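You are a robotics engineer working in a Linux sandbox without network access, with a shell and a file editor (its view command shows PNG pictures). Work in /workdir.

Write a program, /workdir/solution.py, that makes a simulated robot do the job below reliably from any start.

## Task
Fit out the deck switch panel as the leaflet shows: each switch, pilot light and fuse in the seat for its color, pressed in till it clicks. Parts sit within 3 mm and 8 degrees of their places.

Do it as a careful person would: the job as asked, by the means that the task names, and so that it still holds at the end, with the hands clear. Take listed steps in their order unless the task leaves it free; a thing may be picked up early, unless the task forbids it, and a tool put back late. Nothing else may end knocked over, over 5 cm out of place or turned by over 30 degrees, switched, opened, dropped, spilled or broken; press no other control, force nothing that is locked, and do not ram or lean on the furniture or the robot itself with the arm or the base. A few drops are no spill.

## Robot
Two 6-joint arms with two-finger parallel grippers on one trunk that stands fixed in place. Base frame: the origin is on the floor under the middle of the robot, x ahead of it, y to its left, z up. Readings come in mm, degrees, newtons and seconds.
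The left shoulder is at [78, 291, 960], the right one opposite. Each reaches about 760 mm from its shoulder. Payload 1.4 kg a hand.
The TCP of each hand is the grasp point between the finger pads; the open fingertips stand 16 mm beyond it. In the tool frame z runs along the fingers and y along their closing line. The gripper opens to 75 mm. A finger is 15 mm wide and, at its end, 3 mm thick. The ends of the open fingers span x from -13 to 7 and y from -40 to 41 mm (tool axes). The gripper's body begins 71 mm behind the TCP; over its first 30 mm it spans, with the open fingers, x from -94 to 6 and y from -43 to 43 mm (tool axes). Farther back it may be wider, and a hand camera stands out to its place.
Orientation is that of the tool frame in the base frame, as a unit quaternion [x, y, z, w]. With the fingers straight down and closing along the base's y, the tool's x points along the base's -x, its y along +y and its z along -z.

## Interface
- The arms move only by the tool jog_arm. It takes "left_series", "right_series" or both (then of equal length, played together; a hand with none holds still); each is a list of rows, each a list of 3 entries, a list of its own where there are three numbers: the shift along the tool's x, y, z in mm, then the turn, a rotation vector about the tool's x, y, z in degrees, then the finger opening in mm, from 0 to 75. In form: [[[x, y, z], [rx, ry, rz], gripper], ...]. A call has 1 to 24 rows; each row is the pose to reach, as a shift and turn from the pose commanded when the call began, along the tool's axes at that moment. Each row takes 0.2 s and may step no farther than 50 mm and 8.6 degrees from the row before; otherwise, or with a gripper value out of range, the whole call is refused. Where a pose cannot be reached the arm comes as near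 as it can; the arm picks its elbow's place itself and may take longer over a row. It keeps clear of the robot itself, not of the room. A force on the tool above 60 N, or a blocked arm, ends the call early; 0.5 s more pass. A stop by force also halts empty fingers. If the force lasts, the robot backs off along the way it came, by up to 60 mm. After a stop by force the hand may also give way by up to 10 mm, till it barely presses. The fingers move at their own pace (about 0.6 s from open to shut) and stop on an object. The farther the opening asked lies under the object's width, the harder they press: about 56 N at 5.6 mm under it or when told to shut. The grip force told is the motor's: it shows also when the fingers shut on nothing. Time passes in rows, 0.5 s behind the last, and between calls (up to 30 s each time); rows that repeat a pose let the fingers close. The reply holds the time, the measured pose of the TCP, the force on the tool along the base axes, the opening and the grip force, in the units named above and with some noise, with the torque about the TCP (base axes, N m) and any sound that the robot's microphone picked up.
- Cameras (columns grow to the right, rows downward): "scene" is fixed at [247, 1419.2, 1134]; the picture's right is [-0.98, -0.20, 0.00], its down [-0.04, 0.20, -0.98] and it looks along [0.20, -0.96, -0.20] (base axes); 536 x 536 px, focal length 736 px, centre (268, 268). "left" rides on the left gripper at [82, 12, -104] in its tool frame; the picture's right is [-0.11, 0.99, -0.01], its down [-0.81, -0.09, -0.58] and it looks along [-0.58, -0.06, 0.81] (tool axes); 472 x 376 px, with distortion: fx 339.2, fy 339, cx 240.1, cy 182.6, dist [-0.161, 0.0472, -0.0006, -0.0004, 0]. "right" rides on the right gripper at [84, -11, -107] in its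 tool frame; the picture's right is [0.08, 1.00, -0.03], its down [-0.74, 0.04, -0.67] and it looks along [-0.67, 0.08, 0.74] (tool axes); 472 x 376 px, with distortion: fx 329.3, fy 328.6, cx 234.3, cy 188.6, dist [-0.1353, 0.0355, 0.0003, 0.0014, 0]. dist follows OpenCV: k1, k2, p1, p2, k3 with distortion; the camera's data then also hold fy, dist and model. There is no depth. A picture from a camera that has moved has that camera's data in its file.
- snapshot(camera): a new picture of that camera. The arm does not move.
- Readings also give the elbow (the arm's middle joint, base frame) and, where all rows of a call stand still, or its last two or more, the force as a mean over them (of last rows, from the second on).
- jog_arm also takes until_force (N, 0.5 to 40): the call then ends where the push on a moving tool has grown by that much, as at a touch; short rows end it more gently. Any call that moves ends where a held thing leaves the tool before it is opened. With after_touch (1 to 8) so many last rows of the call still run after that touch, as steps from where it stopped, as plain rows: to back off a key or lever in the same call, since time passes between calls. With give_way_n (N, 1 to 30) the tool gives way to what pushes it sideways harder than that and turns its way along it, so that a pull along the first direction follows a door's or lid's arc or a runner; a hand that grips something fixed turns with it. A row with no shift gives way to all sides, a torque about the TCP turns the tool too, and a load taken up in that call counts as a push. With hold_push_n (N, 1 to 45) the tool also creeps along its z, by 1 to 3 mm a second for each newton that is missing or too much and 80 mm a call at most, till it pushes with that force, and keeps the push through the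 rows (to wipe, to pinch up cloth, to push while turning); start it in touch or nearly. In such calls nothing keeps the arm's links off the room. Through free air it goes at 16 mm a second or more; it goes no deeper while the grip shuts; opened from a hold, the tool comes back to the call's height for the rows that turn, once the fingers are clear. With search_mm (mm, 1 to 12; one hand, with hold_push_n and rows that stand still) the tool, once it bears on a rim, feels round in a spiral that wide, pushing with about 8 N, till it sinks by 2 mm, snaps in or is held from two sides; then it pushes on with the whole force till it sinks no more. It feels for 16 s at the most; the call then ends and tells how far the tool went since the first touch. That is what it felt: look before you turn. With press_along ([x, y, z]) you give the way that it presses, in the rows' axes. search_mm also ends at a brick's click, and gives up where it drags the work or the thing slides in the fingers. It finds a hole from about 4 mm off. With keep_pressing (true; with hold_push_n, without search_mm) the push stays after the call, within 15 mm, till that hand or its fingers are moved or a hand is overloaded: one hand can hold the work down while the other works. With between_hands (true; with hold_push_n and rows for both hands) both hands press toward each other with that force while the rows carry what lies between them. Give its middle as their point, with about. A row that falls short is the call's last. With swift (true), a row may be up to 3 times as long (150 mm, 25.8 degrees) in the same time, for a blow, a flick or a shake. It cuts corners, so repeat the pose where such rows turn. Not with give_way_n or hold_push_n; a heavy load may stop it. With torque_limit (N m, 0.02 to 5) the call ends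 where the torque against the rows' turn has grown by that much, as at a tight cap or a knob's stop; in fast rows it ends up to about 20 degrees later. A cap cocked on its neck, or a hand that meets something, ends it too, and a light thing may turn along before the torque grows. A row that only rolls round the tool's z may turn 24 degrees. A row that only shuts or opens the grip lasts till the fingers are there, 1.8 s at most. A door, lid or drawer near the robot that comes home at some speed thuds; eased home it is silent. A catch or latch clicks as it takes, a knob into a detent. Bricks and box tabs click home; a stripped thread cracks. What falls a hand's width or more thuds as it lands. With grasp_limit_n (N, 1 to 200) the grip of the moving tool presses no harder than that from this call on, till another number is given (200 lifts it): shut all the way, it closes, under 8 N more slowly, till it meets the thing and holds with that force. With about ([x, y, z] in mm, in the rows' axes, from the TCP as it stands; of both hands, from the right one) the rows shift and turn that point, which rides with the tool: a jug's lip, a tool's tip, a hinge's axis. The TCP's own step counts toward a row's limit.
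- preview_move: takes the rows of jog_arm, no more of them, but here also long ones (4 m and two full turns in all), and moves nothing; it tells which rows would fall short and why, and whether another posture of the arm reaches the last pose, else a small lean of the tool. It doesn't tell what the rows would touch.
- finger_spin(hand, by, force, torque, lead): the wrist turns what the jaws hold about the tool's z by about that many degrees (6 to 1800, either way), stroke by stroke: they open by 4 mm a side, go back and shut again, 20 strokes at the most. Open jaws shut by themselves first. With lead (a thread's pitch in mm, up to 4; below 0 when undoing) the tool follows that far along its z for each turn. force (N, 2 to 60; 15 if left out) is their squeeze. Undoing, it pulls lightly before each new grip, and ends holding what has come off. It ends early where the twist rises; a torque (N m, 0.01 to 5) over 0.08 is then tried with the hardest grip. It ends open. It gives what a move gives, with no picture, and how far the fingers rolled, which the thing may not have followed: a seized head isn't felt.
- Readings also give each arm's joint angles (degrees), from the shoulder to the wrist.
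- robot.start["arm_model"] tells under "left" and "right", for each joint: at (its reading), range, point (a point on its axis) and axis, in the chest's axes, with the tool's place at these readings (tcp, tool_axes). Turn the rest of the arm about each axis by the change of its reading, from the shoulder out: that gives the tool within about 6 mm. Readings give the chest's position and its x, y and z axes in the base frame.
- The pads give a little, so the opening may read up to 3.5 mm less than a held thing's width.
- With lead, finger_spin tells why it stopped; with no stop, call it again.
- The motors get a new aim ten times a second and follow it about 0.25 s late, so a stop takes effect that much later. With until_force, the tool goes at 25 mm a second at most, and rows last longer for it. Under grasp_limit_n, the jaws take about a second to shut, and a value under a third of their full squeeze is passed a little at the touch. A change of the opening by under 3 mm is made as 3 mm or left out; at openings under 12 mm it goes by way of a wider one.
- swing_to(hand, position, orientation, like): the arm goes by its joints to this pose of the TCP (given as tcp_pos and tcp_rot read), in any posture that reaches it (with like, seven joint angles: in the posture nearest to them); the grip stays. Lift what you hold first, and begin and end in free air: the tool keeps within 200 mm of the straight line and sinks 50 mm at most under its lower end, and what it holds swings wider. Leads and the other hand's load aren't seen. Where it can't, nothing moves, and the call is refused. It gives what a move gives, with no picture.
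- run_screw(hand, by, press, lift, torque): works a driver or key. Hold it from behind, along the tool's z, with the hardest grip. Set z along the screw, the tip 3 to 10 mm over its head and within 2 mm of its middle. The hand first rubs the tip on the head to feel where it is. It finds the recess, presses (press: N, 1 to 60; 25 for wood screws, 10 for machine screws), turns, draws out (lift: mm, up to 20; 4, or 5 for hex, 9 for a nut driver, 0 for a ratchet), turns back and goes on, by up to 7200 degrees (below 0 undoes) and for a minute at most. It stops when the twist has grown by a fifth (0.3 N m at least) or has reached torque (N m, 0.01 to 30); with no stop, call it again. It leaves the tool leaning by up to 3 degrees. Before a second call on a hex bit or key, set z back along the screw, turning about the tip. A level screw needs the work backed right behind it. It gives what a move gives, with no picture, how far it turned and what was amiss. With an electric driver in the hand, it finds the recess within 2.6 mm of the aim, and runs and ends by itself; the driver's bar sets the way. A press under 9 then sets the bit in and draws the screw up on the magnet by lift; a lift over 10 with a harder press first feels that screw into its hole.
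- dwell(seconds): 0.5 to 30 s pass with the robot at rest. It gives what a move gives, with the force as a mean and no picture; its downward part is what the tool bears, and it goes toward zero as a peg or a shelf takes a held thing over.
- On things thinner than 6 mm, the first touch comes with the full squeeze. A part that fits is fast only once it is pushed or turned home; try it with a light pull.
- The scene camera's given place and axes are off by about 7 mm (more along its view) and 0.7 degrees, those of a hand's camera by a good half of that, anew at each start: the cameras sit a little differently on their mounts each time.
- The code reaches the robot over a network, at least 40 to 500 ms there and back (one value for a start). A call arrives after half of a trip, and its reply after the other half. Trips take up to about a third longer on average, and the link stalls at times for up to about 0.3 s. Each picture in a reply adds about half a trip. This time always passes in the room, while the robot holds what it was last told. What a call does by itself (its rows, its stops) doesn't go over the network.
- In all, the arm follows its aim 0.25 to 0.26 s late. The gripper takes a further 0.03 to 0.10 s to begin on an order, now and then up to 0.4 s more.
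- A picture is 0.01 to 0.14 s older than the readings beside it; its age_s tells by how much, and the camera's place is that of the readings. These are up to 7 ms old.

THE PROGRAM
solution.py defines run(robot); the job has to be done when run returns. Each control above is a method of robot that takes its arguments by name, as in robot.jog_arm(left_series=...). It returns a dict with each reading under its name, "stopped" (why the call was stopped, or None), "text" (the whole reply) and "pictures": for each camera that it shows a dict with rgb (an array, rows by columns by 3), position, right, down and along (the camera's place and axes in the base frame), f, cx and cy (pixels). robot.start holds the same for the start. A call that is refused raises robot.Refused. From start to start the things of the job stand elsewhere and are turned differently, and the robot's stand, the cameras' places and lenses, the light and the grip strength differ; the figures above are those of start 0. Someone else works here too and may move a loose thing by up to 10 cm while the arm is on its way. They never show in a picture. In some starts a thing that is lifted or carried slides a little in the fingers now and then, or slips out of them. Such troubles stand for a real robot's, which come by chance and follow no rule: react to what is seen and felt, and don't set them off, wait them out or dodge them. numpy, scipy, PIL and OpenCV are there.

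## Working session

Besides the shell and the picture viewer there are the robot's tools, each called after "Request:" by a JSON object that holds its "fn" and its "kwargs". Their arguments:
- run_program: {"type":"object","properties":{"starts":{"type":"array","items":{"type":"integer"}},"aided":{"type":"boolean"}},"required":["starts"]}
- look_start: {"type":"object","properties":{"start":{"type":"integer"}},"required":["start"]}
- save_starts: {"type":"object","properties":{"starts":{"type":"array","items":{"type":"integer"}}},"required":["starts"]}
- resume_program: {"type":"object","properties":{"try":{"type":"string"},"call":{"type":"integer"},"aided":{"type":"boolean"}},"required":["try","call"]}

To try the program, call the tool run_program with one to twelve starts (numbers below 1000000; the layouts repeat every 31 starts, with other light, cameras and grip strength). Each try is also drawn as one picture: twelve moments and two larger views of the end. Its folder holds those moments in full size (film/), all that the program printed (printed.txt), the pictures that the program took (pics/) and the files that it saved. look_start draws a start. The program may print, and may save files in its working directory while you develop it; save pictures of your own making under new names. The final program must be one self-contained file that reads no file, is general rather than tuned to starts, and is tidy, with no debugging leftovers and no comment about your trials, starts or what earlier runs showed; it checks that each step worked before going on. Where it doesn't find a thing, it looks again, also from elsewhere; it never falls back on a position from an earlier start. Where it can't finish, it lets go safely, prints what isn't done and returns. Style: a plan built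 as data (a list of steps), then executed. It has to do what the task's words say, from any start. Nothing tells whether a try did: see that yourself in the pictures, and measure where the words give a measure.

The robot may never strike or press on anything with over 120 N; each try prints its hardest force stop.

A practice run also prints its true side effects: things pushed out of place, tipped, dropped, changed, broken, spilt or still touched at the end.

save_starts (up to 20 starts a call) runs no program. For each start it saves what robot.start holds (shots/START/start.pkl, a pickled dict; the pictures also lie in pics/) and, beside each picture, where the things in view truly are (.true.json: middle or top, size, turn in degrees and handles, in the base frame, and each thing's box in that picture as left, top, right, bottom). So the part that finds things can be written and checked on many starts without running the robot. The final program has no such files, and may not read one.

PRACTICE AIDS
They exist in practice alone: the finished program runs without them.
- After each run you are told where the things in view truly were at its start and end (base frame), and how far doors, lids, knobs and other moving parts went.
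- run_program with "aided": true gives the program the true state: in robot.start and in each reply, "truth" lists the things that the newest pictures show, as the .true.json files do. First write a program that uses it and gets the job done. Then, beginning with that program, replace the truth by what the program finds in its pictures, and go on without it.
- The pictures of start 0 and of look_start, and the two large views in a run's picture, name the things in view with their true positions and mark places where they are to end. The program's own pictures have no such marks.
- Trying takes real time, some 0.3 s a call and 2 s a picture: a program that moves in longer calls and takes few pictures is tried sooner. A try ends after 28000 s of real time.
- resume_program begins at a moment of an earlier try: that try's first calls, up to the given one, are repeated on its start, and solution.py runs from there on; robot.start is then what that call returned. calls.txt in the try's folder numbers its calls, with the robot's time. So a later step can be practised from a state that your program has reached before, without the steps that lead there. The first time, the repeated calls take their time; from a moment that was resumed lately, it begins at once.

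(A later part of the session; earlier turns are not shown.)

```bash
cd /workdir && cp -r src src_043 && ls && wc -l src/* && cat build.py && cat evs.sh && ls tries 2>/dev/null | tail -20
```

```text
__pycache__
build.py
cal.pkl
cal2.pkl
camu.py
crop.py
ct.py
dev.py
ed1.py
ed2.py
ed3.py
ent.py
ev.sh
evs.sh
ex.pkl
exp
fing.pkl
fr.pkl
held.pkl
kin.py
layouts.pkl
li.pkl
liR.pkl
mo.pkl
mont.py
old
parts.pkl
pics
pics.py
plot.py
runs
sg.pkl
sg2.pkl
sh.py
shots
solution.py
src
src_029
src_030
src_032
src_035
src_037
src_039
src_041
src_043
start0
sub.py
sw.pkl
t10.py
t11.py
t12.py
t13.py
t14.py
t15.py
t16.py
t17.py
t18.py
t19.py
t20.py
t21.py
t22.py
t23.py
t24.py
t25.py
t26.py
t27.py
t28.py
t29.py
t30.py
t31.py
t32.py
t33.py
t34.py
t4.py
t40.py
t41.py
t42.py
t43.py
t44.py
t45.py
t46.py
t47.py
t48.py
t49.py
t5.py
t50.py
t51.py
t52.py
t53.py
t54.py
t55.py
t56.py
t57.py
t58.py
t59.py
t6.py
t60.py
t61.py
t62.py
t63.py
t64.py
t65.py
t66.py
t67.py
t68.py
t69.py
t7.py
t70.py
t71.py
t72.py
t73.py
t74.py
t75.py
t76.py
t77.py
t78.py
t79.py
t8.py
t80.py
t81.py
t82.py
t83.py
t84.py
t85.py
t86.py
t87.py
t88.py
t89.py
t9.py
t90.py
t91.py
t92.py
t93.py
t94.py
t95.py
t96.py
t97.py
tr.sh
v
   167 src/a_base.py
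   244 src/b_vision.py
    78 src/c_shapes.py
   195 src/d_calib.py
   209 src/e_arm.py
   226 src/f_parts.py
   299 src/h_bench.py
   161 src/i_cell.py
   111 src/j_search.py
   308 src/k_carry.py
   157 src/z_main.py
  2155 total
import glob,sys
exp=sys.argv[1] if len(sys.argv)>1 else None
final=exp=='final'
files=sorted(glob.glob('/workdir/src/[a-z]_*.py'))
if exp and not final: files.append(exp)
if not final: files.append('/workdir/exp/devtail.py')
text=''.join(open(f).read() for f in files)
if final: text=''.join(l for l in text.splitlines(True) if '# DEV' not in l)
open('/workdir/solution.py','w').write(text.rstrip('\n')+'\n')
compile(text,'solution.py','exec')
print(len(text.splitlines()),'lines')
#!/bin/bash
for r in runs/$1*; do echo "== ${r:14}: $(grep -E '!!' $r/trace.txt | grep -v 'SETBACK stopped' | sed -E 's/; the commanded.*//; s/ +!! / /; s/jog_arm stopped in row [0-9]+ //; s/: the force.*/60N/; s/jog_arm None.*\(row [0-9]+:([^;]*);.*/\1/; s/SETBACK //' | cut -c1-${2:-50} | head -${3:-12} | tr '\n' '|')"; done
```

```bash
cd /workdir && ./evs.sh 043 60 40; cat src/a_base.py src/b_vision.py src/c_shapes.py
```

```text
== 158: #160 INJECT 5.2|#270 INJECT 4.8|#308 INJECT 3.9|#341 INJECT -4.4|#419 INJECT -4.2|#574 INJECT -4.6|#587 the arm cannot press so hard in this posture|#647 INJECT 3.3|#718 INJECT 4.3|#755 INJECT 3.2|#782 BEZEL|#796 INJECT -4.3|#820 BEZEL|#892 BEZEL|#906 INJECT -4.7|#927 BEZEL|#946 INJECT 5.5|#971 BEZEL|#989 INJECT 5.3|
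== 165: #153 INJECT 3.2|#329 INJECT 3.7|#406 INJECT 5.4|#483 INJECT -4.6|#523 INJECT 4.9|#565 INJECT 3.4|#601 INJECT -3.4|#664 BEZEL|#679 INJECT 3.6|#683 COCKED|#687 COCKED|#691 COCKED|#698 the part has stuck in its hole|#715 REGRIP|#720 BEZEL|#732 INJECT 4.7|#785 BEZEL|#797 INJECT 4.5|#822 REGRIP|#865 REGRIP|#910 BEZEL|#922 INJECT -3.5|
== 169: #195 INJECT 5.0|#271 INJECT -3.5|#396 INJECT 5.0|#431 INJECT 4.0|#481 (right hand)60N|#509 INJECT -4.1|#557 INJECT 4.3|#589 INJECT -3.7|#624 INJECT -5.4|#663 INJECT 3.1|#698 INJECT 3.1|#750 BEZEL|#762 INJECT -4.1|#782 REGRIP|#817 REGRIP|#835 INJECT -4.2|#869 INJECT -4.6|#902 INJECT -4.6|#939 INJECT -3.3|
== 172: #155 INJECT 5.2|#236 INJECT 4.5|#271 INJECT -5.0|#304 INJECT 4.7|#418 INJECT 4.1|#529 INJECT -4.8|#568 INJECT 3.7|#602 INJECT -3.6|#620 (right hand)60N|#731 INJECT 4.1|#763 INJECT -4.6|#816 BEZEL|#848 BEZEL|#860 COCKED|#881 the part is not where it was|#916 INJECT 3.5|#935 (left hand)60N|#1009 BEZEL|#1045 BEZEL|#1061 INJECT -4.0|
"""Fit out the deck switch panel: fuses, then pilot lights, then switches, each pressed in till it clicks.

The job is a plan of steps, each with a check (make_plan). First both hands look at the empty panel from many
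postures, which tells where the panel is and how the hands differ from their readings. Then the parts are found
with the hands' cameras. Each is routed to its seat, lowered into it under the camera's eye, and pressed with a
growing force till its click is heard. A part that has been moved or has slipped away is searched for and fetched.

Lengths are in mm, forces in newtons, and angles in radians unless they are said to be degrees.
"""

import itertools
from collections import Counter
from collections.abc import Callable
from contextlib import suppress
from copy import copy
from dataclasses import dataclass, replace
from functools import cached_property

import cv2
import numpy as np
from scipy.optimize import linear_sum_assignment
from scipy.spatial import ConvexHull
from scipy.spatial.transform import Rotation

# ---------------------------------------------------------------------------
# Rigid motions, as 4 x 4 matrices in mm
# ---------------------------------------------------------------------------

DEG = np.pi / 180
UP = np.array([0.0, 0.0, 1.0])


def shift(x=0.0, y=0.0, z=0.0):
    pose = np.eye(4)
    pose[:3, 3] = x, y, z
    return pose


def turn(axis, angle):
    """A turn about the x (0), y (1) or z (2) axis."""
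    i, j = (axis + 1) % 3, (axis + 2) % 3
    pose = np.eye(4)
    pose[i, i] = pose[j, j] = np.cos(angle)
    pose[j, i] = np.sin(angle)
    pose[i, j] = -pose[j, i]
    return pose


def motion(vector):
    """The pose for six numbers: a shift and a rotation vector."""
    pose = shift(*vector[:3])
    pose[:3, :3] = cv2.Rodrigues(np.array(vector[3:6], float))[0]
    return pose


def motion_vector(pose):
    return np.r_[pose[:3, 3], Rotation.from_matrix(pose[:3, :3]).as_rotvec()]


def gap(start, end, point=(0.0, 0.0, 0.0)):
    """The shift of a point that rides with a pose, and the turn, from `start` to `end`, in the room's axes."""
    return np.r_[moved(end, point) - moved(start, point), motion_vector(end @ inverse(start))[3:]]


def travel(start, end):
    """The length of the way between two poses in mm, with a turn counted as an arc."""
    way = gap(start, end)
    return max(np.linalg.norm(way[:3]), 300 * np.linalg.norm(way[3:]))


def between(start, end, share):
    """The pose that lies `share` of the way along the straight line from `start` to `end`."""
    return start @ motion(share * motion_vector(inverse(start) @ end))


def sized(scale):
    return np.diag([scale, scale, scale, 1.0])


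def inverse(pose):
    return np.linalg.inv(pose)


def moved(pose, points):
    return np.asarray(points, float) @ pose[:3, :3].T + pose[:3, 3]


def upright(x, y, z, yaw):
    return shift(x, y, z) @ turn(2, yaw)


def yaw_of(pose):
    """The heading of a pose, taken from its y axis."""
    return np.arctan2(-pose[0, 1], pose[1, 1])


def unit(vectors):
    return vectors / np.maximum(np.linalg.norm(vectors, axis=-1, keepdims=True), 1e-9)


# ---------------------------------------------------------------------------
# The arms' kinematics
# ---------------------------------------------------------------------------

SIDE = {"left": 1, "right": -1}
JOINT_RANGE = DEG * np.array([[-148, 173], [-88, 118], [2, 165], [-88, 88], [2, 178], [-118, 118]])
UPPER_ARM, FOREARM, WRIST = 264.0, (-60.0, 0.0, 245.0), 74.0
HAND = (44.0, 0.0, 166.4)
LINK_WEIGHTS = ((1, 12.2, (0, 0, 132)), (2, 8.4, (-54, 0, 121)), (3, 4.5, (0, 0, 60)), (4, 9.5, (0, 0, 66)))
USUAL_POSTURE = DEG * np.array([0, 40, 90, 45, 90, 0])


def arm_foot(hand):
    return np.array([60.0, 300.0 * SIDE[hand], 960.0])


def joint_frames(hand, q):
    """The frames of the six joints and of the TCP."""
    sense = -SIDE[hand]
    links = [shift(*arm_foot(hand)) @ turn(2, sense * q[0]),
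             shift(20) @ turn(1, q[1]),
             shift(z=UPPER_ARM) @ turn(1, q[2]),
             shift(*FOREARM) @ turn(1, q[3]),
             shift(z=WRIST) @ turn(0, sense * (q[4] - np.pi / 2)),
             turn(2, sense * q[5]),
             shift(*HAND)]
    return list(itertools.accumulate(links, np.matmul))


def tool_pose(hand, q):
    return joint_frames(hand, q)[-1]


def jacobian(hand, q):
    """The TCP's shift (mm) and turn in the base frame for a radian of each joint."""
    frames = joint_frames(hand, q)
    sense = -SIDE[hand]
    axes = np.array([sign * frame[:3, axis] for frame, axis, sign
                     in zip(frames, (2, 1, 1, 1, 0, 2), (sense, 1, 1, 1, sense, sense))])
    levers = frames[-1][:3, 3] - np.array([frame[:3, 3] for frame in frames[:6]])
    return np.vstack([np.cross(axes, levers).T, axes.T])


def joint_angles(hand, pose):
    """The elbow-up joint angles for a pose, and how many mm the arm could still stretch."""
    sense = -SIDE[hand]
    wrist = moved(pose, -np.array(HAND)) - arm_foot(hand)
    heading = np.arctan2(wrist[1], wrist[0])
    axes = turn(2, -heading) @ pose
    pitch = np.arctan2(axes[0, 2], axes[2, 2]) % (2 * np.pi)
    out = np.hypot(wrist[0], wrist[1]) - 20 - WRIST * np.sin(pitch)
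    high = wrist[2] - WRIST * np.cos(pitch)
    span, forearm = np.hypot(out, high), np.linalg.norm(FOREARM)
    bend = np.arccos(np.clip((span**2 - UPPER_ARM**2 - forearm**2) / (2 * UPPER_ARM * forearm), -1, 1))
    shoulder = np.arctan2(out, high) - np.arctan2(forearm * np.sin(bend), UPPER_ARM + forearm * np.cos(bend))
    elbow = bend + np.arctan2(-FOREARM[0], FOREARM[2])
    q = np.array([sense * heading, shoulder, elbow, pitch - shoulder - elbow,
                  np.pi / 2 - sense * np.arcsin(np.clip(axes[1, 2], -1, 1)),
                  sense * np.arctan2(axes[1, 0], axes[1, 1])])
    return q, UPPER_ARM + forearm - span


def pointing(yaw, lean):
    """Fingers down, leaning by `lean` toward the heading `yaw` and closing level, across it."""
    return turn(2, yaw) @ turn(1, np.pi - lean)


# ---------------------------------------------------------------------------
# Pictures, and fitting the edges of a known shape to them
# ---------------------------------------------------------------------------

# hue, how far it may stray, and the least saturation
PAINTS = {"red": (5, 21, 0.5), "orange": (26, 15, 0.6), "yellow": (47, 17, 0.6),
          "green": (132, 50, 0.22), "blue": (235, 48, 0.16)}


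def hue_gap(first, second):
    return np.abs((first - second + 180) % 360 - 180)


class View:
    """One picture with its lens. Points are given in the camera's own frame."""

    def __init__(self, picture, cast=1.0):
        self.picture, self.rgb = picture, np.float32(picture["rgb"] / cast)
        self.light = 255 * (self.rgb / 255) ** 2.2
        self.gray = self.light.mean(axis=2)
        self.soft = cv2.GaussianBlur(np.log(self.rgb.mean(axis=2) + 20), (0, 0), 1.0)
        self.lens = np.r_[picture["f"], picture.get("fy", picture["f"]), picture["cx"], picture["cy"],
                          picture.get("dist", np.zeros(5))]
        self.pose = shift(*picture["position"])
        axes = np.array([picture["right"], picture["down"], picture["along"]]).T
        self.pose[:3, :3] = Rotation.from_matrix(axes).as_matrix()
        self.read_pose, self.read_lens = self.pose, self.lens
        self.q = self.loads = self.tool = None  # the state of the arm that took it
        self.screens = []                       # what stands in the way: (solid, pose, margin)
        self.masks = {}

    def project(self, points, lens=None):
        lens = self.lens if lens is None else lens
        depth = np.maximum(points[..., 2], 1e-3)
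        x, y = np.clip(points[..., 0] / depth, -9, 9), np.clip(points[..., 1] / depth, -9, 9)
        r2 = np.minimum(x * x + y * y, 2.0)
        k1, k2, p1, p2, k3 = lens[4:]
        bulge = 1 + r2 * (k1 + r2 * (k2 + r2 * k3))
        u = x * bulge + 2 * p1 * x * y + p2 * (r2 + 2 * x * x)
        v = y * bulge + 2 * p2 * x * y + p1 * (r2 + 2 * y * y)
        return np.stack([u, v], -1) * lens[:2] + lens[2:4]

    def rays(self, pixels):
        bent = (np.array(pixels, float).reshape(-1, 1, 2) - self.lens[2:4]) / self.lens[:2]
        flat = cv2.undistortPoints(bent, np.eye(3), self.lens[4:])
        return np.c_[flat.reshape(-1, 2), np.ones(len(flat))]

    def shows(self, points, solids=(), border=4):
        """Which points are in the picture, and hidden neither by its screens nor by `solids`."""
        pixels = self.project(points)
        size = np.array(self.gray.shape[::-1])
        seen = (points[..., 2] > 10) & ((pixels > border) & (pixels < size - 1 - border)).all(axis=-1)
        for solid, pose, margin in [*self.screens, *solids]:
            seen[seen] = ~solid.hides(pose, points[seen], margin)
        return seen

    def cover(self, solid, pose, corner, size):
        """The pixels that a body covers, in a window of the picture."""
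        points = moved(pose, solid.corners)
        image = np.zeros(size[::-1], np.uint8)
        hull = cv2.convexHull(np.int32(16 * (self.project(points) - corner)))
        return cv2.fillConvexPoly(image, hull, 1, shift=4)

    @cached_property
    def clear(self):
        """The pixels that the screens leave free."""
        rows, columns = self.gray.shape
        grid = np.stack(np.meshgrid(np.arange(1.5, columns, 4), np.arange(1.5, rows, 4)), axis=-1)
        free = self.shows(400 * self.rays(grid), border=0).reshape(grid.shape[:2])
        return np.float32(cv2.resize(np.float32(free), (columns, rows)) > 0.5)

    @cached_property
    def hsv(self):
        return cv2.split(cv2.cvtColor(cv2.GaussianBlur(self.rgb, (0, 0), 0.8), cv2.COLOR_RGB2HSV))

    @cached_property
    def rare(self):
        """The pixels whose tint is not that of any large surface."""
        hue, saturation, _ = self.hsv
        cells = tuple(np.int32(25 + 24 * saturation * np.array([np.cos(hue * DEG), np.sin(hue * DEG)])))
        counts = np.zeros((50, 50), np.float32)
        np.add.at(counts, cells, 1)
        return cv2.dilate(counts, np.ones((3, 3)))[cells] < 1000

    def mask(self, colour):
        if colour not in self.masks:
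            hue, saturation, value = self.hsv
            if colour == "black":
                mask = (value < 0.62 * np.percentile(value[self.clear > 0], 70)) & (saturation * value < 30)
            else:
                middle, stray, least = PAINTS[colour]
                least = np.where(self.rare, min(least, 0.38), least)
                mask = (hue_gap(hue, middle) < stray) & (saturation * np.minimum(value / 45, 1) > least)
            brush = cv2.getStructuringElement(cv2.MORPH_ELLIPSE, (5, 5) if colour == "black" else (15, 15))
            self.masks[colour] = self.clear * cv2.morphologyEx(np.uint8(mask), cv2.MORPH_CLOSE, brush)
        return self.masks[colour]


def sample(image, pixels):
    pixels = np.asarray(pixels, np.float32)
    return cv2.remap(image, pixels[..., 0], pixels[..., 1], cv2.INTER_CUBIC,
                     borderMode=cv2.BORDER_REPLICATE)


def edge_points(start, end, outward, spacing, trim=0.0):
    """Points along a straight edge: rows of place, direction and outward direction."""
    start, end = np.asarray(start, float), np.asarray(end, float)
    length = np.linalg.norm(end - start)
    count = max(1, int(round((length - 2 * trim) / spacing)))
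    along = (trim + (np.arange(count) + 0.5) / count * (length - 2 * trim)) / length
    return np.c_[start + along[:, None] * (end - start),
                 np.tile(np.r_[(end - start) / length, outward], (count, 1))]


class Solid:
    """A convex body, given by its corners."""

    def __init__(self, corners):
        self.corners = np.array(corners, float)
        hull = ConvexHull(self.corners)
        self.planes = np.unique(hull.equations.round(6), axis=0)
        self.middle = self.corners.mean(axis=0)
        self.edges = []
        for face, neighbours in enumerate(hull.neighbors):
            for corner, other in enumerate(neighbours):
                first, second = hull.equations[[face, other]]
                if other > face and first[:3] @ second[:3] < 0.999:
                    ends = self.corners[np.delete(hull.simplices[face], corner)]
                    self.edges.append((ends, first, second))

    def hides(self, pose, points, margin=0.0):
        """Which points lie behind this body, seen from the origin of their frame."""
        back = inverse(pose)
        near = self.planes @ back[:, 3] - margin
        far = moved(back, points) @ self.planes[:, :3].T + self.planes[:, 3] - margin
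        cut = near / np.where(np.abs(near - far) < 1e-9, 1e-9, near - far)
        enter = np.where(far < near, cut, 0.0).max(axis=1)
        leave = np.where(far >= near, cut, 1.0).min(axis=1)
        return enter < np.minimum(leave, 1.0)

    def outline(self, eye, spacing=1.5):
        """Points on the silhouette as seen from `eye`."""
        eye = np.r_[eye, 1.0]
        rows = [np.zeros((0, 9))]
        for ends, first, second in self.edges:
            if (first @ eye > 0) != (second @ eye > 0):
                rows.append(edge_points(*ends, unit(ends.mean(axis=0) - self.middle), spacing))
        return np.vstack(rows)


def block(length, width, low, high):
    return Solid(list(itertools.product((-length / 2, length / 2), (-width / 2, width / 2), (low, high))))


def lathed(*rings):
    """A round body through rings of (diameter, height)."""
    angles = np.arange(28) * 2 * np.pi / 28
    return Solid([(d / 2 * np.cos(a), d / 2 * np.sin(a), z) for d, z in rings for a in angles])


def find_edges(image, pixels, normals, reach):
    """The offset along each normal to the best edge, and its strength.

    In a one-channel image the edge must get brighter along the normal."""
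    steps = np.arange(-reach - 1.5, reach + 1.6, 0.5)
    sideways = normals[:, None, ::-1] * [1, -1]
    line = pixels[:, None] + steps[:, None] * normals[:, None]
    profile = sum(sample(image, line + side * sideways) for side in (-1, 0, 1)) / 3
    slope = (profile[:, 4:] + profile[:, 3:-1] - profile[:, 1:-3] - profile[:, :-4]) / 3
    if slope.ndim == 3:
        slope = np.linalg.norm(slope / np.sqrt(profile.mean(axis=1, keepdims=True).clip(0) + 2), axis=2)
    before, here, after = slope[:, :-2], slope[:, 1:-1], slope[:, 2:]
    offsets = steps[3:-3]
    peaks = np.where((here >= before) & (here > after), np.maximum(here, 0), 0)
    best = np.argmax(peaks * (1 - 0.5 * (offsets / reach) ** 2), axis=1)
    pick = np.arange(len(best)), best
    curve = np.minimum(before[pick] - 2 * here[pick] + after[pick], -1e-6)
    return offsets[best] + 0.25 * np.clip((before[pick] - after[pick]) / curve, -1, 1), peaks[pick]


@dataclass
class Fit:
    values: np.ndarray
    pose: np.ndarray
    seen: int = 0
    points: np.ndarray = None
    pixels: np.ndarray = None
    normals: np.ndarray = None
    doubt: np.ndarray = None

    @property
    def matched(self):
        return 0 if self.points is None else len(self.points)

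    @property
    def share(self):
        return self.matched / max(self.seen, 1)


def best_fit(fits):
    return max(fits, key=lambda fit: fit.matched - 0.5 * fit.seen)


def fit_edges(view, place, spread, stages, solids=()):
    """Fit a shape's pose in the camera frame, `place(values)`, to the picture.

    `spread` tells how far each value is expected to be from zero. A stage is
    (outline, image, reach in pixels, least strength of an edge)."""
    spread = np.asarray(spread, float)
    values = np.zeros(len(spread))
    prior = np.diag(spread**-2.0)
    fit = Fit(values, place(values))
    for outline, image, reach, least in stages:
        pose = place(values)
        rows = outline(inverse(pose)[:3, 3])
        rows = rows[view.shows(moved(pose, rows[:, :3]), solids)]
        if len(rows) < 8:
            return Fit(values, pose)
        points = rows[:, :3]
        pixels = view.project(moved(pose, points))
        normals = unit(view.project(moved(pose, points + 0.1 * rows[:, 3:6])) - pixels)[:, ::-1] * [1, -1]
        outward = view.project(moved(pose, points + 0.1 * rows[:, 6:9])) - pixels
        normals *= np.where((normals * outward).sum(axis=1) < 0, -1, 1)[:, None]
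        offsets, strength = find_edges(image, pixels, normals, reach)
        found = pixels + offsets[:, None] * normals

        def misses(trial):
            return ((found - view.project(moved(place(trial), points))) * normals).sum(axis=1)

        miss = misses(values)
        slopes = np.stack([(miss - misses(values + step)) / step.sum()
                           for step in np.diag(spread * 1e-3)], axis=1)
        for width in (reach, reach / 2, reach / 3, reach / 4):
            weights = np.clip(strength / least - 1, 0, 1) / (1 + (miss / width) ** 2) ** 2
            information = slopes.T @ (slopes * weights[:, None])
            values = values + np.linalg.solve(information + prior, slopes.T @ (weights * miss) - prior @ values)
            miss = misses(values)
        good = (strength > least) & (np.abs(miss) < 1.0)
        fit = Fit(values, place(values), len(rows), points[good], found[good], normals[good],
                  inverse(information + prior))
        fit.debug = rows, found, good, miss  # DEV
    return fit


# ---------------------------------------------------------------------------
# Shapes. Panel and parts are given at scale 1; their common scale is measured.
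# ---------------------------------------------------------------------------

WIDE_OPEN = 75.0
FINGER_TIP = Solid([(5, 0, 16), (5, 1.3, 16), (-6, 0, 16), (-6, 1.3, 16),
                    (5.5, 0, -8), (5.5, 7, -8), (-25, 0, -8), (-25, 7, -8)])
FINGER_ROOT = Solid([(5.5, 0, -8), (5.5, 7, -8), (-25, 0, -8), (-25, 7, -8),
                     (6, 0, -58), (6, 26, -58), (-88, 0, -58), (-88, 26, -58), (-80, 0, -44)])
FINGER_END = Solid([*itertools.product((-5.3, 5.3), (0, 3.0), [14.6]),     # as the hand's camera sees it
                    *itertools.product((-25, 6.1), (0, 6.5), [-8])])
PALM = Solid(list(itertools.product((-96, 8), (-64, 64), (-56, -95))))
CAMERA = block(30, 30, -28, 2)
MIRROR = np.diag([1.0, -1.0, 1.0, 1.0])

PITCH = 47.0
COLUMNS = PITCH * (2.5 - np.arange(6))
ROW = {"fuse": 39.87, "light": 0.0, "switch": -46.13}
PANEL_FRONT, PANEL_BACK, PANEL_HALF, PANEL_HEIGHT = -85.0, 73.0, 154.0, 45.0
SWITCH_HOLE, LIGHT_HOLE, CHAMFER = (33.2, 21.3), 10.8, 0.9
HOLDER = block(14.2, 36.1, 0.0, 4.9)
SEAT_PATCH = {"fuse": HOLDER, "light": block(LIGHT_HOLE, LIGHT_HOLE, -1, 0), "switch": block(*SWITCH_HOLE, -1, 0)}
PANEL_BOX = Solid(list(itertools.product((PANEL_FRONT, PANEL_BACK), (-PANEL_HALF, PANEL_HALF), (-PANEL_HEIGHT, 0))))
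PANEL_FOOT = Solid(list(itertools.product((PANEL_FRONT, PANEL_BACK), (-178, 178), (-PANEL_HEIGHT, -37))))

# The block in which the fuses and the lights stand ready
TRAY_LENGTH, TRAY_WIDTH, TRAY_HEIGHT = 243.0, 208.0, 18.3
TRAY = block(TRAY_LENGTH, TRAY_WIDTH, -TRAY_HEIGHT, 0)
TRAY_HOLES = {kind: np.array(list(itertools.product((38.5 * side, 93 * side), (-75.4, 0, 75.4), [0])))
              for kind, side in (("fuse", 1), ("light", -1))}


def hand_solids(tool, opening, margin):
    """The gripper's bodies, for a tool pose in a camera's frame."""
    fingers = [tool @ shift(y=opening / 2), tool @ MIRROR @ shift(y=opening / 2)]
    return ([(FINGER_TIP, finger, margin) for finger in fingers]
            + [(FINGER_ROOT, finger, margin + 0.5) for finger in fingers] + [(PALM, tool, margin)])


def fingers_outline(eye):
    """The silhouette of the ends of the wide open fingers, in the tool's frame."""
    outlines = []
    for finger in (shift(y=WIDE_OPEN / 2), MIRROR @ shift(y=WIDE_OPEN / 2)):
        rows = FINGER_END.outline(moved(inverse(finger), eye), 1.0)
        outlines.append(rows[rows[:, 2] > 0] * np.tile(np.diag(finger)[:3], 3) + np.r_[finger[:3, 3], np.zeros(6)])
    return np.vstack(outlines)


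def rim(rows, eye):
    """Where the dark of a chamfered hole ends: at the chamfer's foot, or at its lip if that hides it."""
    foot, lip = rows[:, :3] - CHAMFER * UP, rows[:, :3] + CHAMFER * rows[:, 6:9]
    hidden = ((eye - lip) * (UP - rows[:, 6:9])).sum(axis=1) < 0
    return np.c_[np.where(hidden[:, None], lip, foot), rows[:, 3:]]


def seat_outline(kind, eye):
    """The edge of an empty seat's dark patch."""
    if kind == "fuse":
        return HOLDER.outline(eye, 3.0)
    if kind == "light":
        angles = np.arange(16) * np.pi / 8
        out = np.c_[np.cos(angles), np.sin(angles), 0 * angles]
        return rim(np.c_[out * LIGHT_HOLE / 2, np.cross(UP, out), out], eye)
    half = np.r_[SWITCH_HOLE, 0] / 2
    sides = [(np.array(out), np.cross(UP, out)) for out in ((1, 0, 0), (-1, 0, 0), (0, 1, 0), (0, -1, 0))]
    return rim(np.vstack([edge_points((out - along) * half, (out + along) * half, out, 3.0, 1.0)
                          for out, along in sides]), eye)


def panel_outline(eye, filled=()):
    rows = [np.zeros((0, 9))]
    for kind, column in itertools.product(ROW, range(6)):
        if (kind, column) not in filled:
            middle = np.array([ROW[kind], COLUMNS[column], 0.0])
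            rows.append(seat_outline(kind, eye - middle) + np.r_[middle, np.zeros(6)])
    return np.vstack(rows)
```

```bash
cd /workdir && cat src/d_calib.py src/e_arm.py
```

```text
# ---------------------------------------------------------------------------
# Finding the panel, and learning from it where the hands truly are
# ---------------------------------------------------------------------------

def level_plan(view, image, xs, ys, height):
    """The image laid out on a level plane, and where that plane is in sight."""
    grid = np.stack(np.broadcast_arrays(xs[:, None], ys[None, :], height), axis=-1)
    points = moved(inverse(view.pose), grid)
    return sample(image, view.project(points)), view.shows(points)


def panel_pattern(yaw, scale, cell):
    """The empty panel from above: positive on its face, negative on its seats."""
    x, y = np.meshgrid(np.arange(-100, 101, cell), np.arange(-172, 173, cell), indexing="ij")
    x, y = (x * np.cos(yaw) + y * np.sin(yaw)) / scale, (y * np.cos(yaw) - x * np.sin(yaw)) / scale
    across = np.abs(y[..., None] - COLUMNS).min(axis=-1)
    dark = (((np.abs(x - ROW["switch"]) < SWITCH_HOLE[0] / 2) & (across < SWITCH_HOLE[1] / 2))
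            | (np.hypot(x, across) < LIGHT_HOLE / 2) | ((np.abs(x - ROW["fuse"] - 2) < 9) & (across < 18)))
    face = (x > PANEL_FRONT) & (x < PANEL_BACK) & (np.abs(y) < PANEL_HALF) & ~dark
    return (face / face.sum() - dark / dark.sum()).astype(np.float32)


def dark_stages(view, outline, reaches):
    """The stages of a fit to the outline of something dark."""
    return [(outline, view.soft, reach, 0.03) if reach > 3 else (outline, view.gray, reach, 1.5) for reach in reaches]


def fit_panel(view, panel, reaches, spread=(25, 25, 20, 0.08, 0.08, 0.08), filled=(), solids=()):
    """Fit the panel's empty seats, starting from `panel`, its scaled pose in the room."""
    start = inverse(view.pose) @ panel

    def outline(eye):
        return panel_outline(eye, filled)

    return fit_edges(view, lambda values: start @ motion(values), spread, dark_stages(view, outline, reaches), solids)


def search_panel(view, height):
    """The best fit of the panel anywhere in the picture, and how many of its columns it rests on."""
    cell = 4.0
    xs, ys = np.arange(300, 820, cell), np.arange(-400, 560, cell)
    plan, seen = level_plan(view, view.soft, xs, ys, height)
    plan = np.where(seen, plan - cv2.morphologyEx(plan * seen, cv2.MORPH_CLOSE, np.ones((9, 9))), 0)
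    guesses = []
    for yaw, scale in itertools.product(DEG * np.arange(-28, 29, 4), (0.85, 0.92, 1.0, 1.08, 1.17)):
        match = cv2.filter2D(plan.astype(np.float32), -1, panel_pattern(yaw, scale, cell),
                             borderType=cv2.BORDER_CONSTANT)
        i, j = np.unravel_index(match.argmax(), match.shape)
        guesses.append((match[i, j], upright(xs[i], ys[j], height, yaw) @ sized(scale)))
    guesses.sort(key=lambda guess: -guess[0])
    best = best_fit(fit_panel(view, pose, (14, 10, 6, 4, 2)) for _, pose in guesses[:4])
    best = best_fit(fit_panel(view, view.pose @ best.pose @ shift(y=PITCH * step), (4, 2, 2)) for step in range(-3, 4))
    if best.matched < 80 or best.share < 0.7:
        return None, 0
    columns = np.abs(best.points[:, 1:2] - COLUMNS).argmin(axis=1)
    return best, int((np.bincount(columns, minlength=6) >= 12).sum())


def panel_tint(view, fit):
    """The colour of the panel's face between the pilot light seats, at a mean of 1."""
    points = moved(fit.pose, list(itertools.product(range(-20, 21, 4), COLUMNS[1:] + PITCH / 2, [0])))
    colour = np.median(sample(view.rgb, view.project(points[view.shows(points)])[None])[0], axis=0)
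    return colour / colour.mean()


def joint_loads(hand, q, play=0.0):
    """Where the first joint stands in its play (-1 to 1), and the arm's weight on the others in N m."""
    frames = joint_frames(hand, q)
    axes = jacobian(hand, q)[3:].T
    loads = np.zeros(6)
    for link, weight, centre in LINK_WEIGHTS:
        for joint in range(1, link + 1):
            lever = moved(frames[link], centre) - frames[joint][:3, 3]
            loads[joint] += weight * (axes[joint, 1] * lever[0] - axes[joint, 0] * lever[1]) / 1000
    return np.r_[play, loads[1:]]


class HandModel:
    """What the readings leave out: joint offsets, play, sag, and the errors of the camera's data."""

    USUAL = np.r_[np.zeros(6), DEG * np.array([0.13, 0.055, 0.055, 0.25, 0.45]), np.zeros(15), -0.9 * DEG]
    SPREAD = np.r_[DEG * np.array([0.4, 0.5, 0.6, 2.5, 2, 2.5, 0.05, 0.02, 0.02, 0.12, 0.2]),
                   [3.5] * 3, [0.4 * DEG] * 3, 3, 3, 2, 2, 0.004, [3.0] * 3, 0.25 * DEG, 0.4 * DEG]

    def __init__(self, hand, values=USUAL):
        self.hand, self.values = hand, values
        self.offsets, self.give = values[:6], np.r_[values[6:11], 0]
        self.mount = motion(values[11:17])
        self.lens = np.r_[values[17:22], np.zeros(4)]
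        read, true = (tool_pose(hand, USUAL_POSTURE + offsets)[:3, 3] for offsets in (0, self.offsets))
        self.foot = shift(*read) @ motion(np.r_[values[22:], 0]) @ shift(*-true)

    def correction(self, q, loads):
        """The motion that takes the hand from where it is read to where it is."""
        true = self.foot @ tool_pose(self.hand, q + self.offsets + self.give * loads)
        return true @ inverse(tool_pose(self.hand, q))

    def readings_at(self, pose):
        """What the joints read when the tool truly has this pose."""
        q = joint_angles(self.hand, inverse(self.foot) @ pose)[0]
        return q - self.offsets - self.give * joint_loads(self.hand, q - self.offsets)


class Sighting:
    """What one picture of the panel tells about the camera's pose and lens."""

    LEAST_WANDER, WOBBLE = 0.4, 0.1 * DEG   # how far any one picture may be off the hand's model

    def __init__(self, arm, view, fit):
        self.hand, self.q, self.loads = arm.hand, view.q, view.loads
        self.read_pose, self.camera = view.read_pose, arm.camera
        self.lens = (view.lens - view.read_lens)[:5]
        scale = np.linalg.norm(fit.pose[:3, 0])
        self.pose = sized(1 / scale) @ fit.pose

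        def misses(change):
            points = moved(self.pose @ motion(change), fit.points)
            pixels = view.project(points, view.lens + np.r_[change[6:], np.zeros(4)])
            return ((fit.pixels - pixels) * fit.normals).sum(axis=1) / 0.5

        miss = misses(np.zeros(11))
        basis, self.slopes = np.linalg.qr(np.stack([(miss - misses(step)) * 1e5 for step in np.eye(11) * 1e-5], axis=1))
        self.wanted = basis.T @ miss
        self.allow(self.LEAST_WANDER * np.eye(3))

    def allow(self, wander):
        """Allow for random shifts of the camera; the columns of `wander` are their main axes."""
        play = np.c_[self.slopes[:, :3] @ wander, self.slopes[:, 3:6] * self.WOBBLE]
        self.whiten = inverse(np.linalg.cholesky(np.eye(11) + play @ play.T))

    def expected(self, model, panel):
        camera = model.correction(self.q, self.loads) @ self.read_pose @ model.mount
        return sized(1 / panel[4]) @ inverse(camera) @ upright(*panel[:4]) @ sized(panel[4])

    def misfit(self, model, panel):
        change = np.r_[motion_vector(inverse(self.pose) @ self.expected(model, panel)), model.lens[:5] - self.lens]
        return self.whiten @ (self.slopes @ change - self.wanted)

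    def stray(self, model, panel):
        """The shift that best makes up for the misfit."""
        return np.linalg.lstsq(self.whiten @ self.slopes[:, :3], self.misfit(model, panel), rcond=None)[0]


class FingerSighting(Sighting):
    """What the fingers in a hand's own pictures tell about the camera's mount."""

    LEAST_WANDER, WOBBLE = 0.2, 0.5 * DEG

    def expected(self, model, panel):
        return inverse(self.camera @ model.mount)


def fit_fingers(arm, views):
    """What a hand's pictures have in common, and the fit of its fingers to that."""
    view = View(dict(views[-1].picture, rgb=np.median([each.rgb for each in views], axis=0)))
    view.lens = view.read_lens + arm.model.lens
    start = inverse(arm.camera @ arm.model.mount)
    return view, fit_edges(view, lambda values: shift(*values) @ start, (3, 3, 5),
                           dark_stages(view, fingers_outline, (14, 8, 4, 2, 2)))


def allow_for_strays(sightings, model, panel):
    """Trust a hand's pictures of the panel the less in a direction, the more they disagree in it."""
    sightings = [sighting for sighting in sightings if not isinstance(sighting, FingerSighting)]
    if len(sightings) > 6:
        _, spans, axes = np.linalg.svd([sighting.stray(model, panel) for sighting in sightings], full_matrices=False)
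        for sighting in sightings:
            sighting.allow(axes.T * np.maximum(spans / np.sqrt(len(sightings)), Sighting.LEAST_WANDER))


def calibrate(sightings, models, panel, rounds=2):
    """The hand models and the panel (x, y, z, yaw, scale) that best explain the sightings."""
    size = len(HandModel.SPREAD)
    places = {hand: np.r_[0:5, 5 + size * n:5 + size * (n + 1)] for n, hand in enumerate(models)}
    own = {hand: [sighting for sighting in sightings if sighting.hand == hand] for hand in models}
    values = np.concatenate([panel] + [model.values for model in models.values()])
    spread = np.r_[200, 200, 30, 1, 0.08, np.tile(HandModel.SPREAD, len(models))]
    centre = np.r_[panel[:4], 1.0, np.tile(HandModel.USUAL, len(models))]
    for round_number in range(rounds):
        information, pull = np.eye(len(values)), (centre - values) / spread
        for hand, place in places.items():
            trials = values[place] + np.vstack([np.zeros(len(place)), np.diag(spread[place] * 1e-4)])
            trials = [(HandModel(hand, trial[5:]), trial[:5]) for trial in trials]
            if round_number > 1:
                allow_for_strays(own[hand], *trials[0])
            for sighting in own[hand]:
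                misfits = np.array([sighting.misfit(*trial) for trial in trials])
                slopes = (misfits[1:] - misfits[0]) * 1e4
                weight = 1 / (1 + (misfits[0] ** 2).sum() / 100) if round_number > 1 else 1.0
                information[np.ix_(place, place)] += weight * slopes @ slopes.T
                pull[place] -= weight * slopes @ misfits[0]
        values = values + spread * np.linalg.solve(information, pull)
    return {hand: HandModel(hand, values[place][5:]) for hand, place in places.items()}, values[:5]


# ---------------------------------------------------------------------------
# Moving an arm whose joints are soft and have friction
# ---------------------------------------------------------------------------

STIFFNESS = np.array([80e3, 80e3, 80e3, 10e3, 10e3, 10e3])
FRICTION_LAG = DEG * np.array([0.27, 0.85, 0.6, 0.55, 0.5, 0.42])
LAG_SCATTER = DEG * np.array([0.07, 0.17, 0.2, 0.22, 0.15, 0.15])
DROOP = DEG * np.array([0.0, 0.15, 0.05, 0.05, 0.0, 0.0])
JOINT_SETS = [np.array(chosen) for chosen in itertools.product((True, False), repeat=6)][:-1]
LEAST_ELBOW = 26 * DEG
TRUNK_FRONT = 185.0     # the least x of a hand's camera
MOST_WIND, MOST_SLANT = 44 * DEG, 0.35


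class Setback(Exception):
    """A step did not work out."""


class Arm:
    def __init__(self, robot, hand):
        self.robot, self.hand = robot, hand
        self.model = HandModel(hand)
        self.grip, self.cast, self.play, self.q = WIDE_OPEN, 1.0, 0.0, None
        self.clicked = self.adrift = False
        self.note(robot.start)
        self.aim = self.read_tool
        self.camera = inverse(self.read_tool) @ View(robot.start["pictures"][hand]).pose
        self.rest = shift(280, 400 * SIDE[hand], 950) @ pointing(0, 0)

    def note(self, reply):
        """Take in the readings of a reply."""
        told = shift(*reply[self.hand + "_tcp_pos"])
        told[:3, :3] = Rotation.from_quat(reply[self.hand + "_tcp_rot"]).as_matrix()
        q = DEG * np.delete(reply[self.hand + "_joint angles"], 2)
        trust = np.r_[[1 / 0.1] * 3, [1 / (0.06 * DEG)] * 3]
        slopes = np.vstack([trust[:, None] * jacobian(self.hand, q), np.eye(6) / (0.035 * DEG)])
        miss = np.r_[trust * gap(tool_pose(self.hand, q), told), np.zeros(6)]
        q = q + np.linalg.lstsq(slopes, miss, rcond=None)[0]
        if self.q is not None:
            self.play = np.clip(self.play - (q[0] - self.q[0]) / max(self.model.give[0], 0.02 * DEG), -1, 1)
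        self.q, self.loads = q, joint_loads(self.hand, q, self.play)
        self.read_tool = tool_pose(self.hand, self.q)
        self.opening, self.time = reply[self.hand + "_gripper_width"], reply["t"]
        self.force = np.array(reply[self.hand + "_contact_force"])  # DEV
        sounds = reply.get("text", "").partition("heard:")[2].partition("\n")[0]
        self.clicked = self.clicked or "snap" in sounds or "click" in sounds

    @property
    def tool(self):
        return self.model.correction(self.q, self.loads) @ self.read_tool

    @property
    def command(self):
        return joint_angles(self.hand, self.aim)[0]

    def spare(self, pose):
        """How many mm farther than this pose the arm reaches well; below zero if it doesn't get there."""
        q, stretch = joint_angles(self.hand, pose)
        to_stop = min(*q - JOINT_RANGE[:, 0], *JOINT_RANGE[:, 1] - q)
        if stretch < 6 or to_stop < 8 * DEG or (pose @ self.camera)[0, 3] < TRUNK_FRONT:
            return -1.0
        read = tool_pose(self.hand, self.model.readings_at(pose))
        return min(stretch - 6, joint_angles(self.hand, read)[1] - 9)

    def skin(self, opening):
        """Points on the edges of the hand and its camera, in the tool's frame."""
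        bodies = hand_solids(np.eye(4), opening, 0) + [(CAMERA, self.camera @ self.model.mount, 0)]
        return np.vstack([moved(pose, np.linspace(*ends, int(np.linalg.norm(ends[0] - ends[1]) / 8) + 2))
                          for solid, pose, _ in bodies for ends, _, _ in solid.edges])

    def jog(self, path, openings=()):
        """Command a series of joint angles. The fingers go through `openings` on their way to `self.grip`."""
        openings = itertools.chain(openings, itertools.repeat(self.grip))
        for first in range(0, len(path), 24):
            poses = [tool_pose(self.hand, q) for q in path[first:first + 24]]
            steps = [motion_vector(inverse(self.aim) @ pose) for pose in poses]
            rows = [[step[:3].tolist(), (step[3:] / DEG).tolist(), float(next(openings))] for step in steps]
            try:
                reply = self.robot.jog_arm(**{self.hand + "_series": rows})
            except self.robot.Refused as refusal:
                self.swing(self.q)
                raise Setback(str(refusal)) from refusal
            self.note(reply)
            self.aim = poses[-1]
            if reply["stopped"] or "out of reach" in reply["text"]:
                self.aim, self.adrift = self.read_tool, True
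            if self.adrift:
                self.swing(self.q)
            if reply["stopped"]:
                raise Setback(reply["stopped"])

    def swing(self, q):
        """Go by the joints to a posture. This also makes the commanded pose known again after a stop."""
        aim = tool_pose(self.hand, q)
        try:
            reply = self.robot.swing_to(hand=self.hand, position=aim[:3, 3].tolist(),
                                        orientation=Rotation.from_matrix(aim[:3, :3]).as_quat().tolist(),
                                        like=np.insert(q / DEG, 2, 0).tolist())
        except self.robot.Refused:
            return
        self.note(reply)
        self.adrift = bool(reply["stopped"])
        self.aim = self.read_tool if self.adrift else aim

    def ramp(self, goal, pace):
        """Commands that lead from the present one to `goal`, by about `pace` mm a row."""
        count = int(travel(self.aim, tool_pose(self.hand, goal)) / pace) + 1
        return list(np.linspace(self.command, goal, count + 1)[1:])

    def set_grip(self, opening, by_way_of=()):
        """Move the fingers, with the joints eased so that none of them creeps on meanwhile."""
        self.grip, eased = opening, self.q - DROOP
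        self.jog(self.ramp(eased, 30) + [eased] * (len(by_way_of) + 4), by_way_of)

    def lead(self, change):
        """How far the command must run ahead of joints that are to move by `change`."""
        sense = np.clip(change / LAG_SCATTER, -1, 1)
        play = self.model.give[0] * (sense[0] + abs(sense[0]) * self.play)
        return FRICTION_LAG * sense + np.r_[play, np.zeros(5)] - DROOP

    def move(self, pose, pace=25.0):
        """Go to a pose by at most `pace` mm a row: the TCP along a straight line, the hand turning with the joints."""
        start = self.tool
        first, last = joint_angles(self.hand, start)[0], joint_angles(self.hand, pose)[0]

        def on_the_way(share):
            turned = tool_pose(self.hand, first + share * (last - first))
            return shift(*gap(turned, between(start, pose, share))[:3]) @ turned

        length = 8 * max(travel(on_the_way(step / 8), on_the_way((step + 1) / 8)) for step in range(8))
        count = int(length / pace * np.pi / 2) + 2
        shares = (1 - np.cos(np.linspace(0, np.pi, count + 1))) / 2
        path = np.array([self.model.readings_at(on_the_way(share)) for share in shares])
        path[:, 0] += self.q[0] - path[0, 0]
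        path += np.maximum(LEAST_ELBOW - path[:, 2:3], 0) * [0, -0.5, 1, -0.5, 0, 0]
        path = np.clip(path, JOINT_RANGE[:, 0] + 2 * DEG, JOINT_RANGE[:, 1] - 2 * DEG)
        trend = path - path[np.maximum(np.arange(count + 1) - max(4, count // 3), 0)]
        trend[:4] = trend[min(4, count)]
        commands = [q + self.lead(change) for q, change in zip(path, trend)]
        self.jog(self.ramp(commands[0], 20) + commands[1:] + commands[-1:] * 2)

    def home_in(self, pose, point, slack):
        """Nudge the fewest joints till `point` of the tool is where `pose` puts it.

        `slack` is what may remain: mm sideways, mm in height, and degrees. It grows if the joints keep overshooting."""
        weights = 1 / np.r_[slack[0], slack[0], slack[1], [slack[2] * DEG] * 3]
        urge = np.zeros(6)
        for tries in range(20):
            miss = weights * gap(self.tool, pose, point)
            self.tries = tries  # DEV
            if np.linalg.norm(miss) < 1.12 ** max(tries - 3, 0):
                return
            slopes = jacobian(self.hand, self.q)
            slopes[:3] += np.cross(slopes[3:].T, self.tool[:3, :3] @ point).T
            slopes *= weights[:, None]

            def outcome(chosen):
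                change = np.zeros(6)
                change[chosen] = np.linalg.lstsq(slopes[:, chosen], miss, rcond=None)[0]
                scatter = ((slopes * LAG_SCATTER)[:, chosen] ** 2).sum()
                return ((miss - slopes @ change) ** 2).sum() + 0.2 * scatter, change

            change = min(map(outcome, JOINT_SETS), key=lambda result: result[0])[1]
            before, sense = self.q, np.sign(change)
            goal = before + change + self.lead(sense) + sense * urge * LAG_SCATTER
            self.jog(self.ramp(goal - sense * np.minimum(np.abs(change), 2 * LAG_SCATTER), 30) + [goal])
            urge = np.where((self.q - before) * change < 0.3 * change**2, urge + 0.7, 0)

    def bearing(self, pose, point, force):
        """The command that bears down with `force` newtons on `point` of the tool, held up at `pose`.

        Where that would wind the wrist up too far, the push slants a little toward the fingers' own line."""
        q = np.r_[self.q[0], self.model.readings_at(pose)[1:]]
        for slant in np.linspace(0, MOST_SLANT, 8):
            push = force * (slant * unit(pose[:3, 2] * [1, 1, 0]) - UP)
            torques = jacobian(self.hand, q).T @ np.r_[push, np.cross(pose[:3, :3] @ point, push)]
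            goal = q + torques * (1 / STIFFNESS + self.model.give / 1000)
            wind = np.linalg.norm(gap(tool_pose(self.hand, q), tool_pose(self.hand, goal))[3:])
            self.wound = round(slant, 2), round(wind / DEG)  # DEV
            if wind < MOST_WIND:
                return goal
        raise Setback("the arm cannot press so hard in this posture")

    def push(self, pose, point, force):
        goal = self.bearing(pose, point, force)
        self.jog(self.ramp(goal, 15) + [goal] * 3)

    def stroke(self, pose, point, force):
        """Raise the push to `force` for a moment, and ease it again."""
        rise = self.ramp(self.bearing(pose, point, force), 42)[:11]
        self.jog(rise + rise[-1:] + rise[::-1] + [self.command])

    def look(self, margin=2.0):
        """A picture from the hand's camera at rest, with its pose and lens set right by the hand's model."""
        for _ in range(3):
            view = View(self.robot.snapshot(camera=self.hand)["pictures"][self.hand], self.cast)
            if np.linalg.norm(gap(self.read_tool @ self.camera, view.pose)[:3]) < 1.2:
                self.camera = between(self.camera, inverse(self.read_tool) @ view.pose, 0.1)
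                break
            trace("   unsettled")  # DEV
            self.note(self.robot.dwell(seconds=0.6))
        view.q, view.loads = self.q, self.loads
        view.pose = self.model.correction(self.q, self.loads) @ view.read_pose @ self.model.mount
        view.tool = view.pose @ inverse(self.camera @ self.model.mount)
        view.lens = view.read_lens + self.model.lens
        view.screens = hand_solids(inverse(view.pose) @ view.tool, self.opening, margin)
        return view
```

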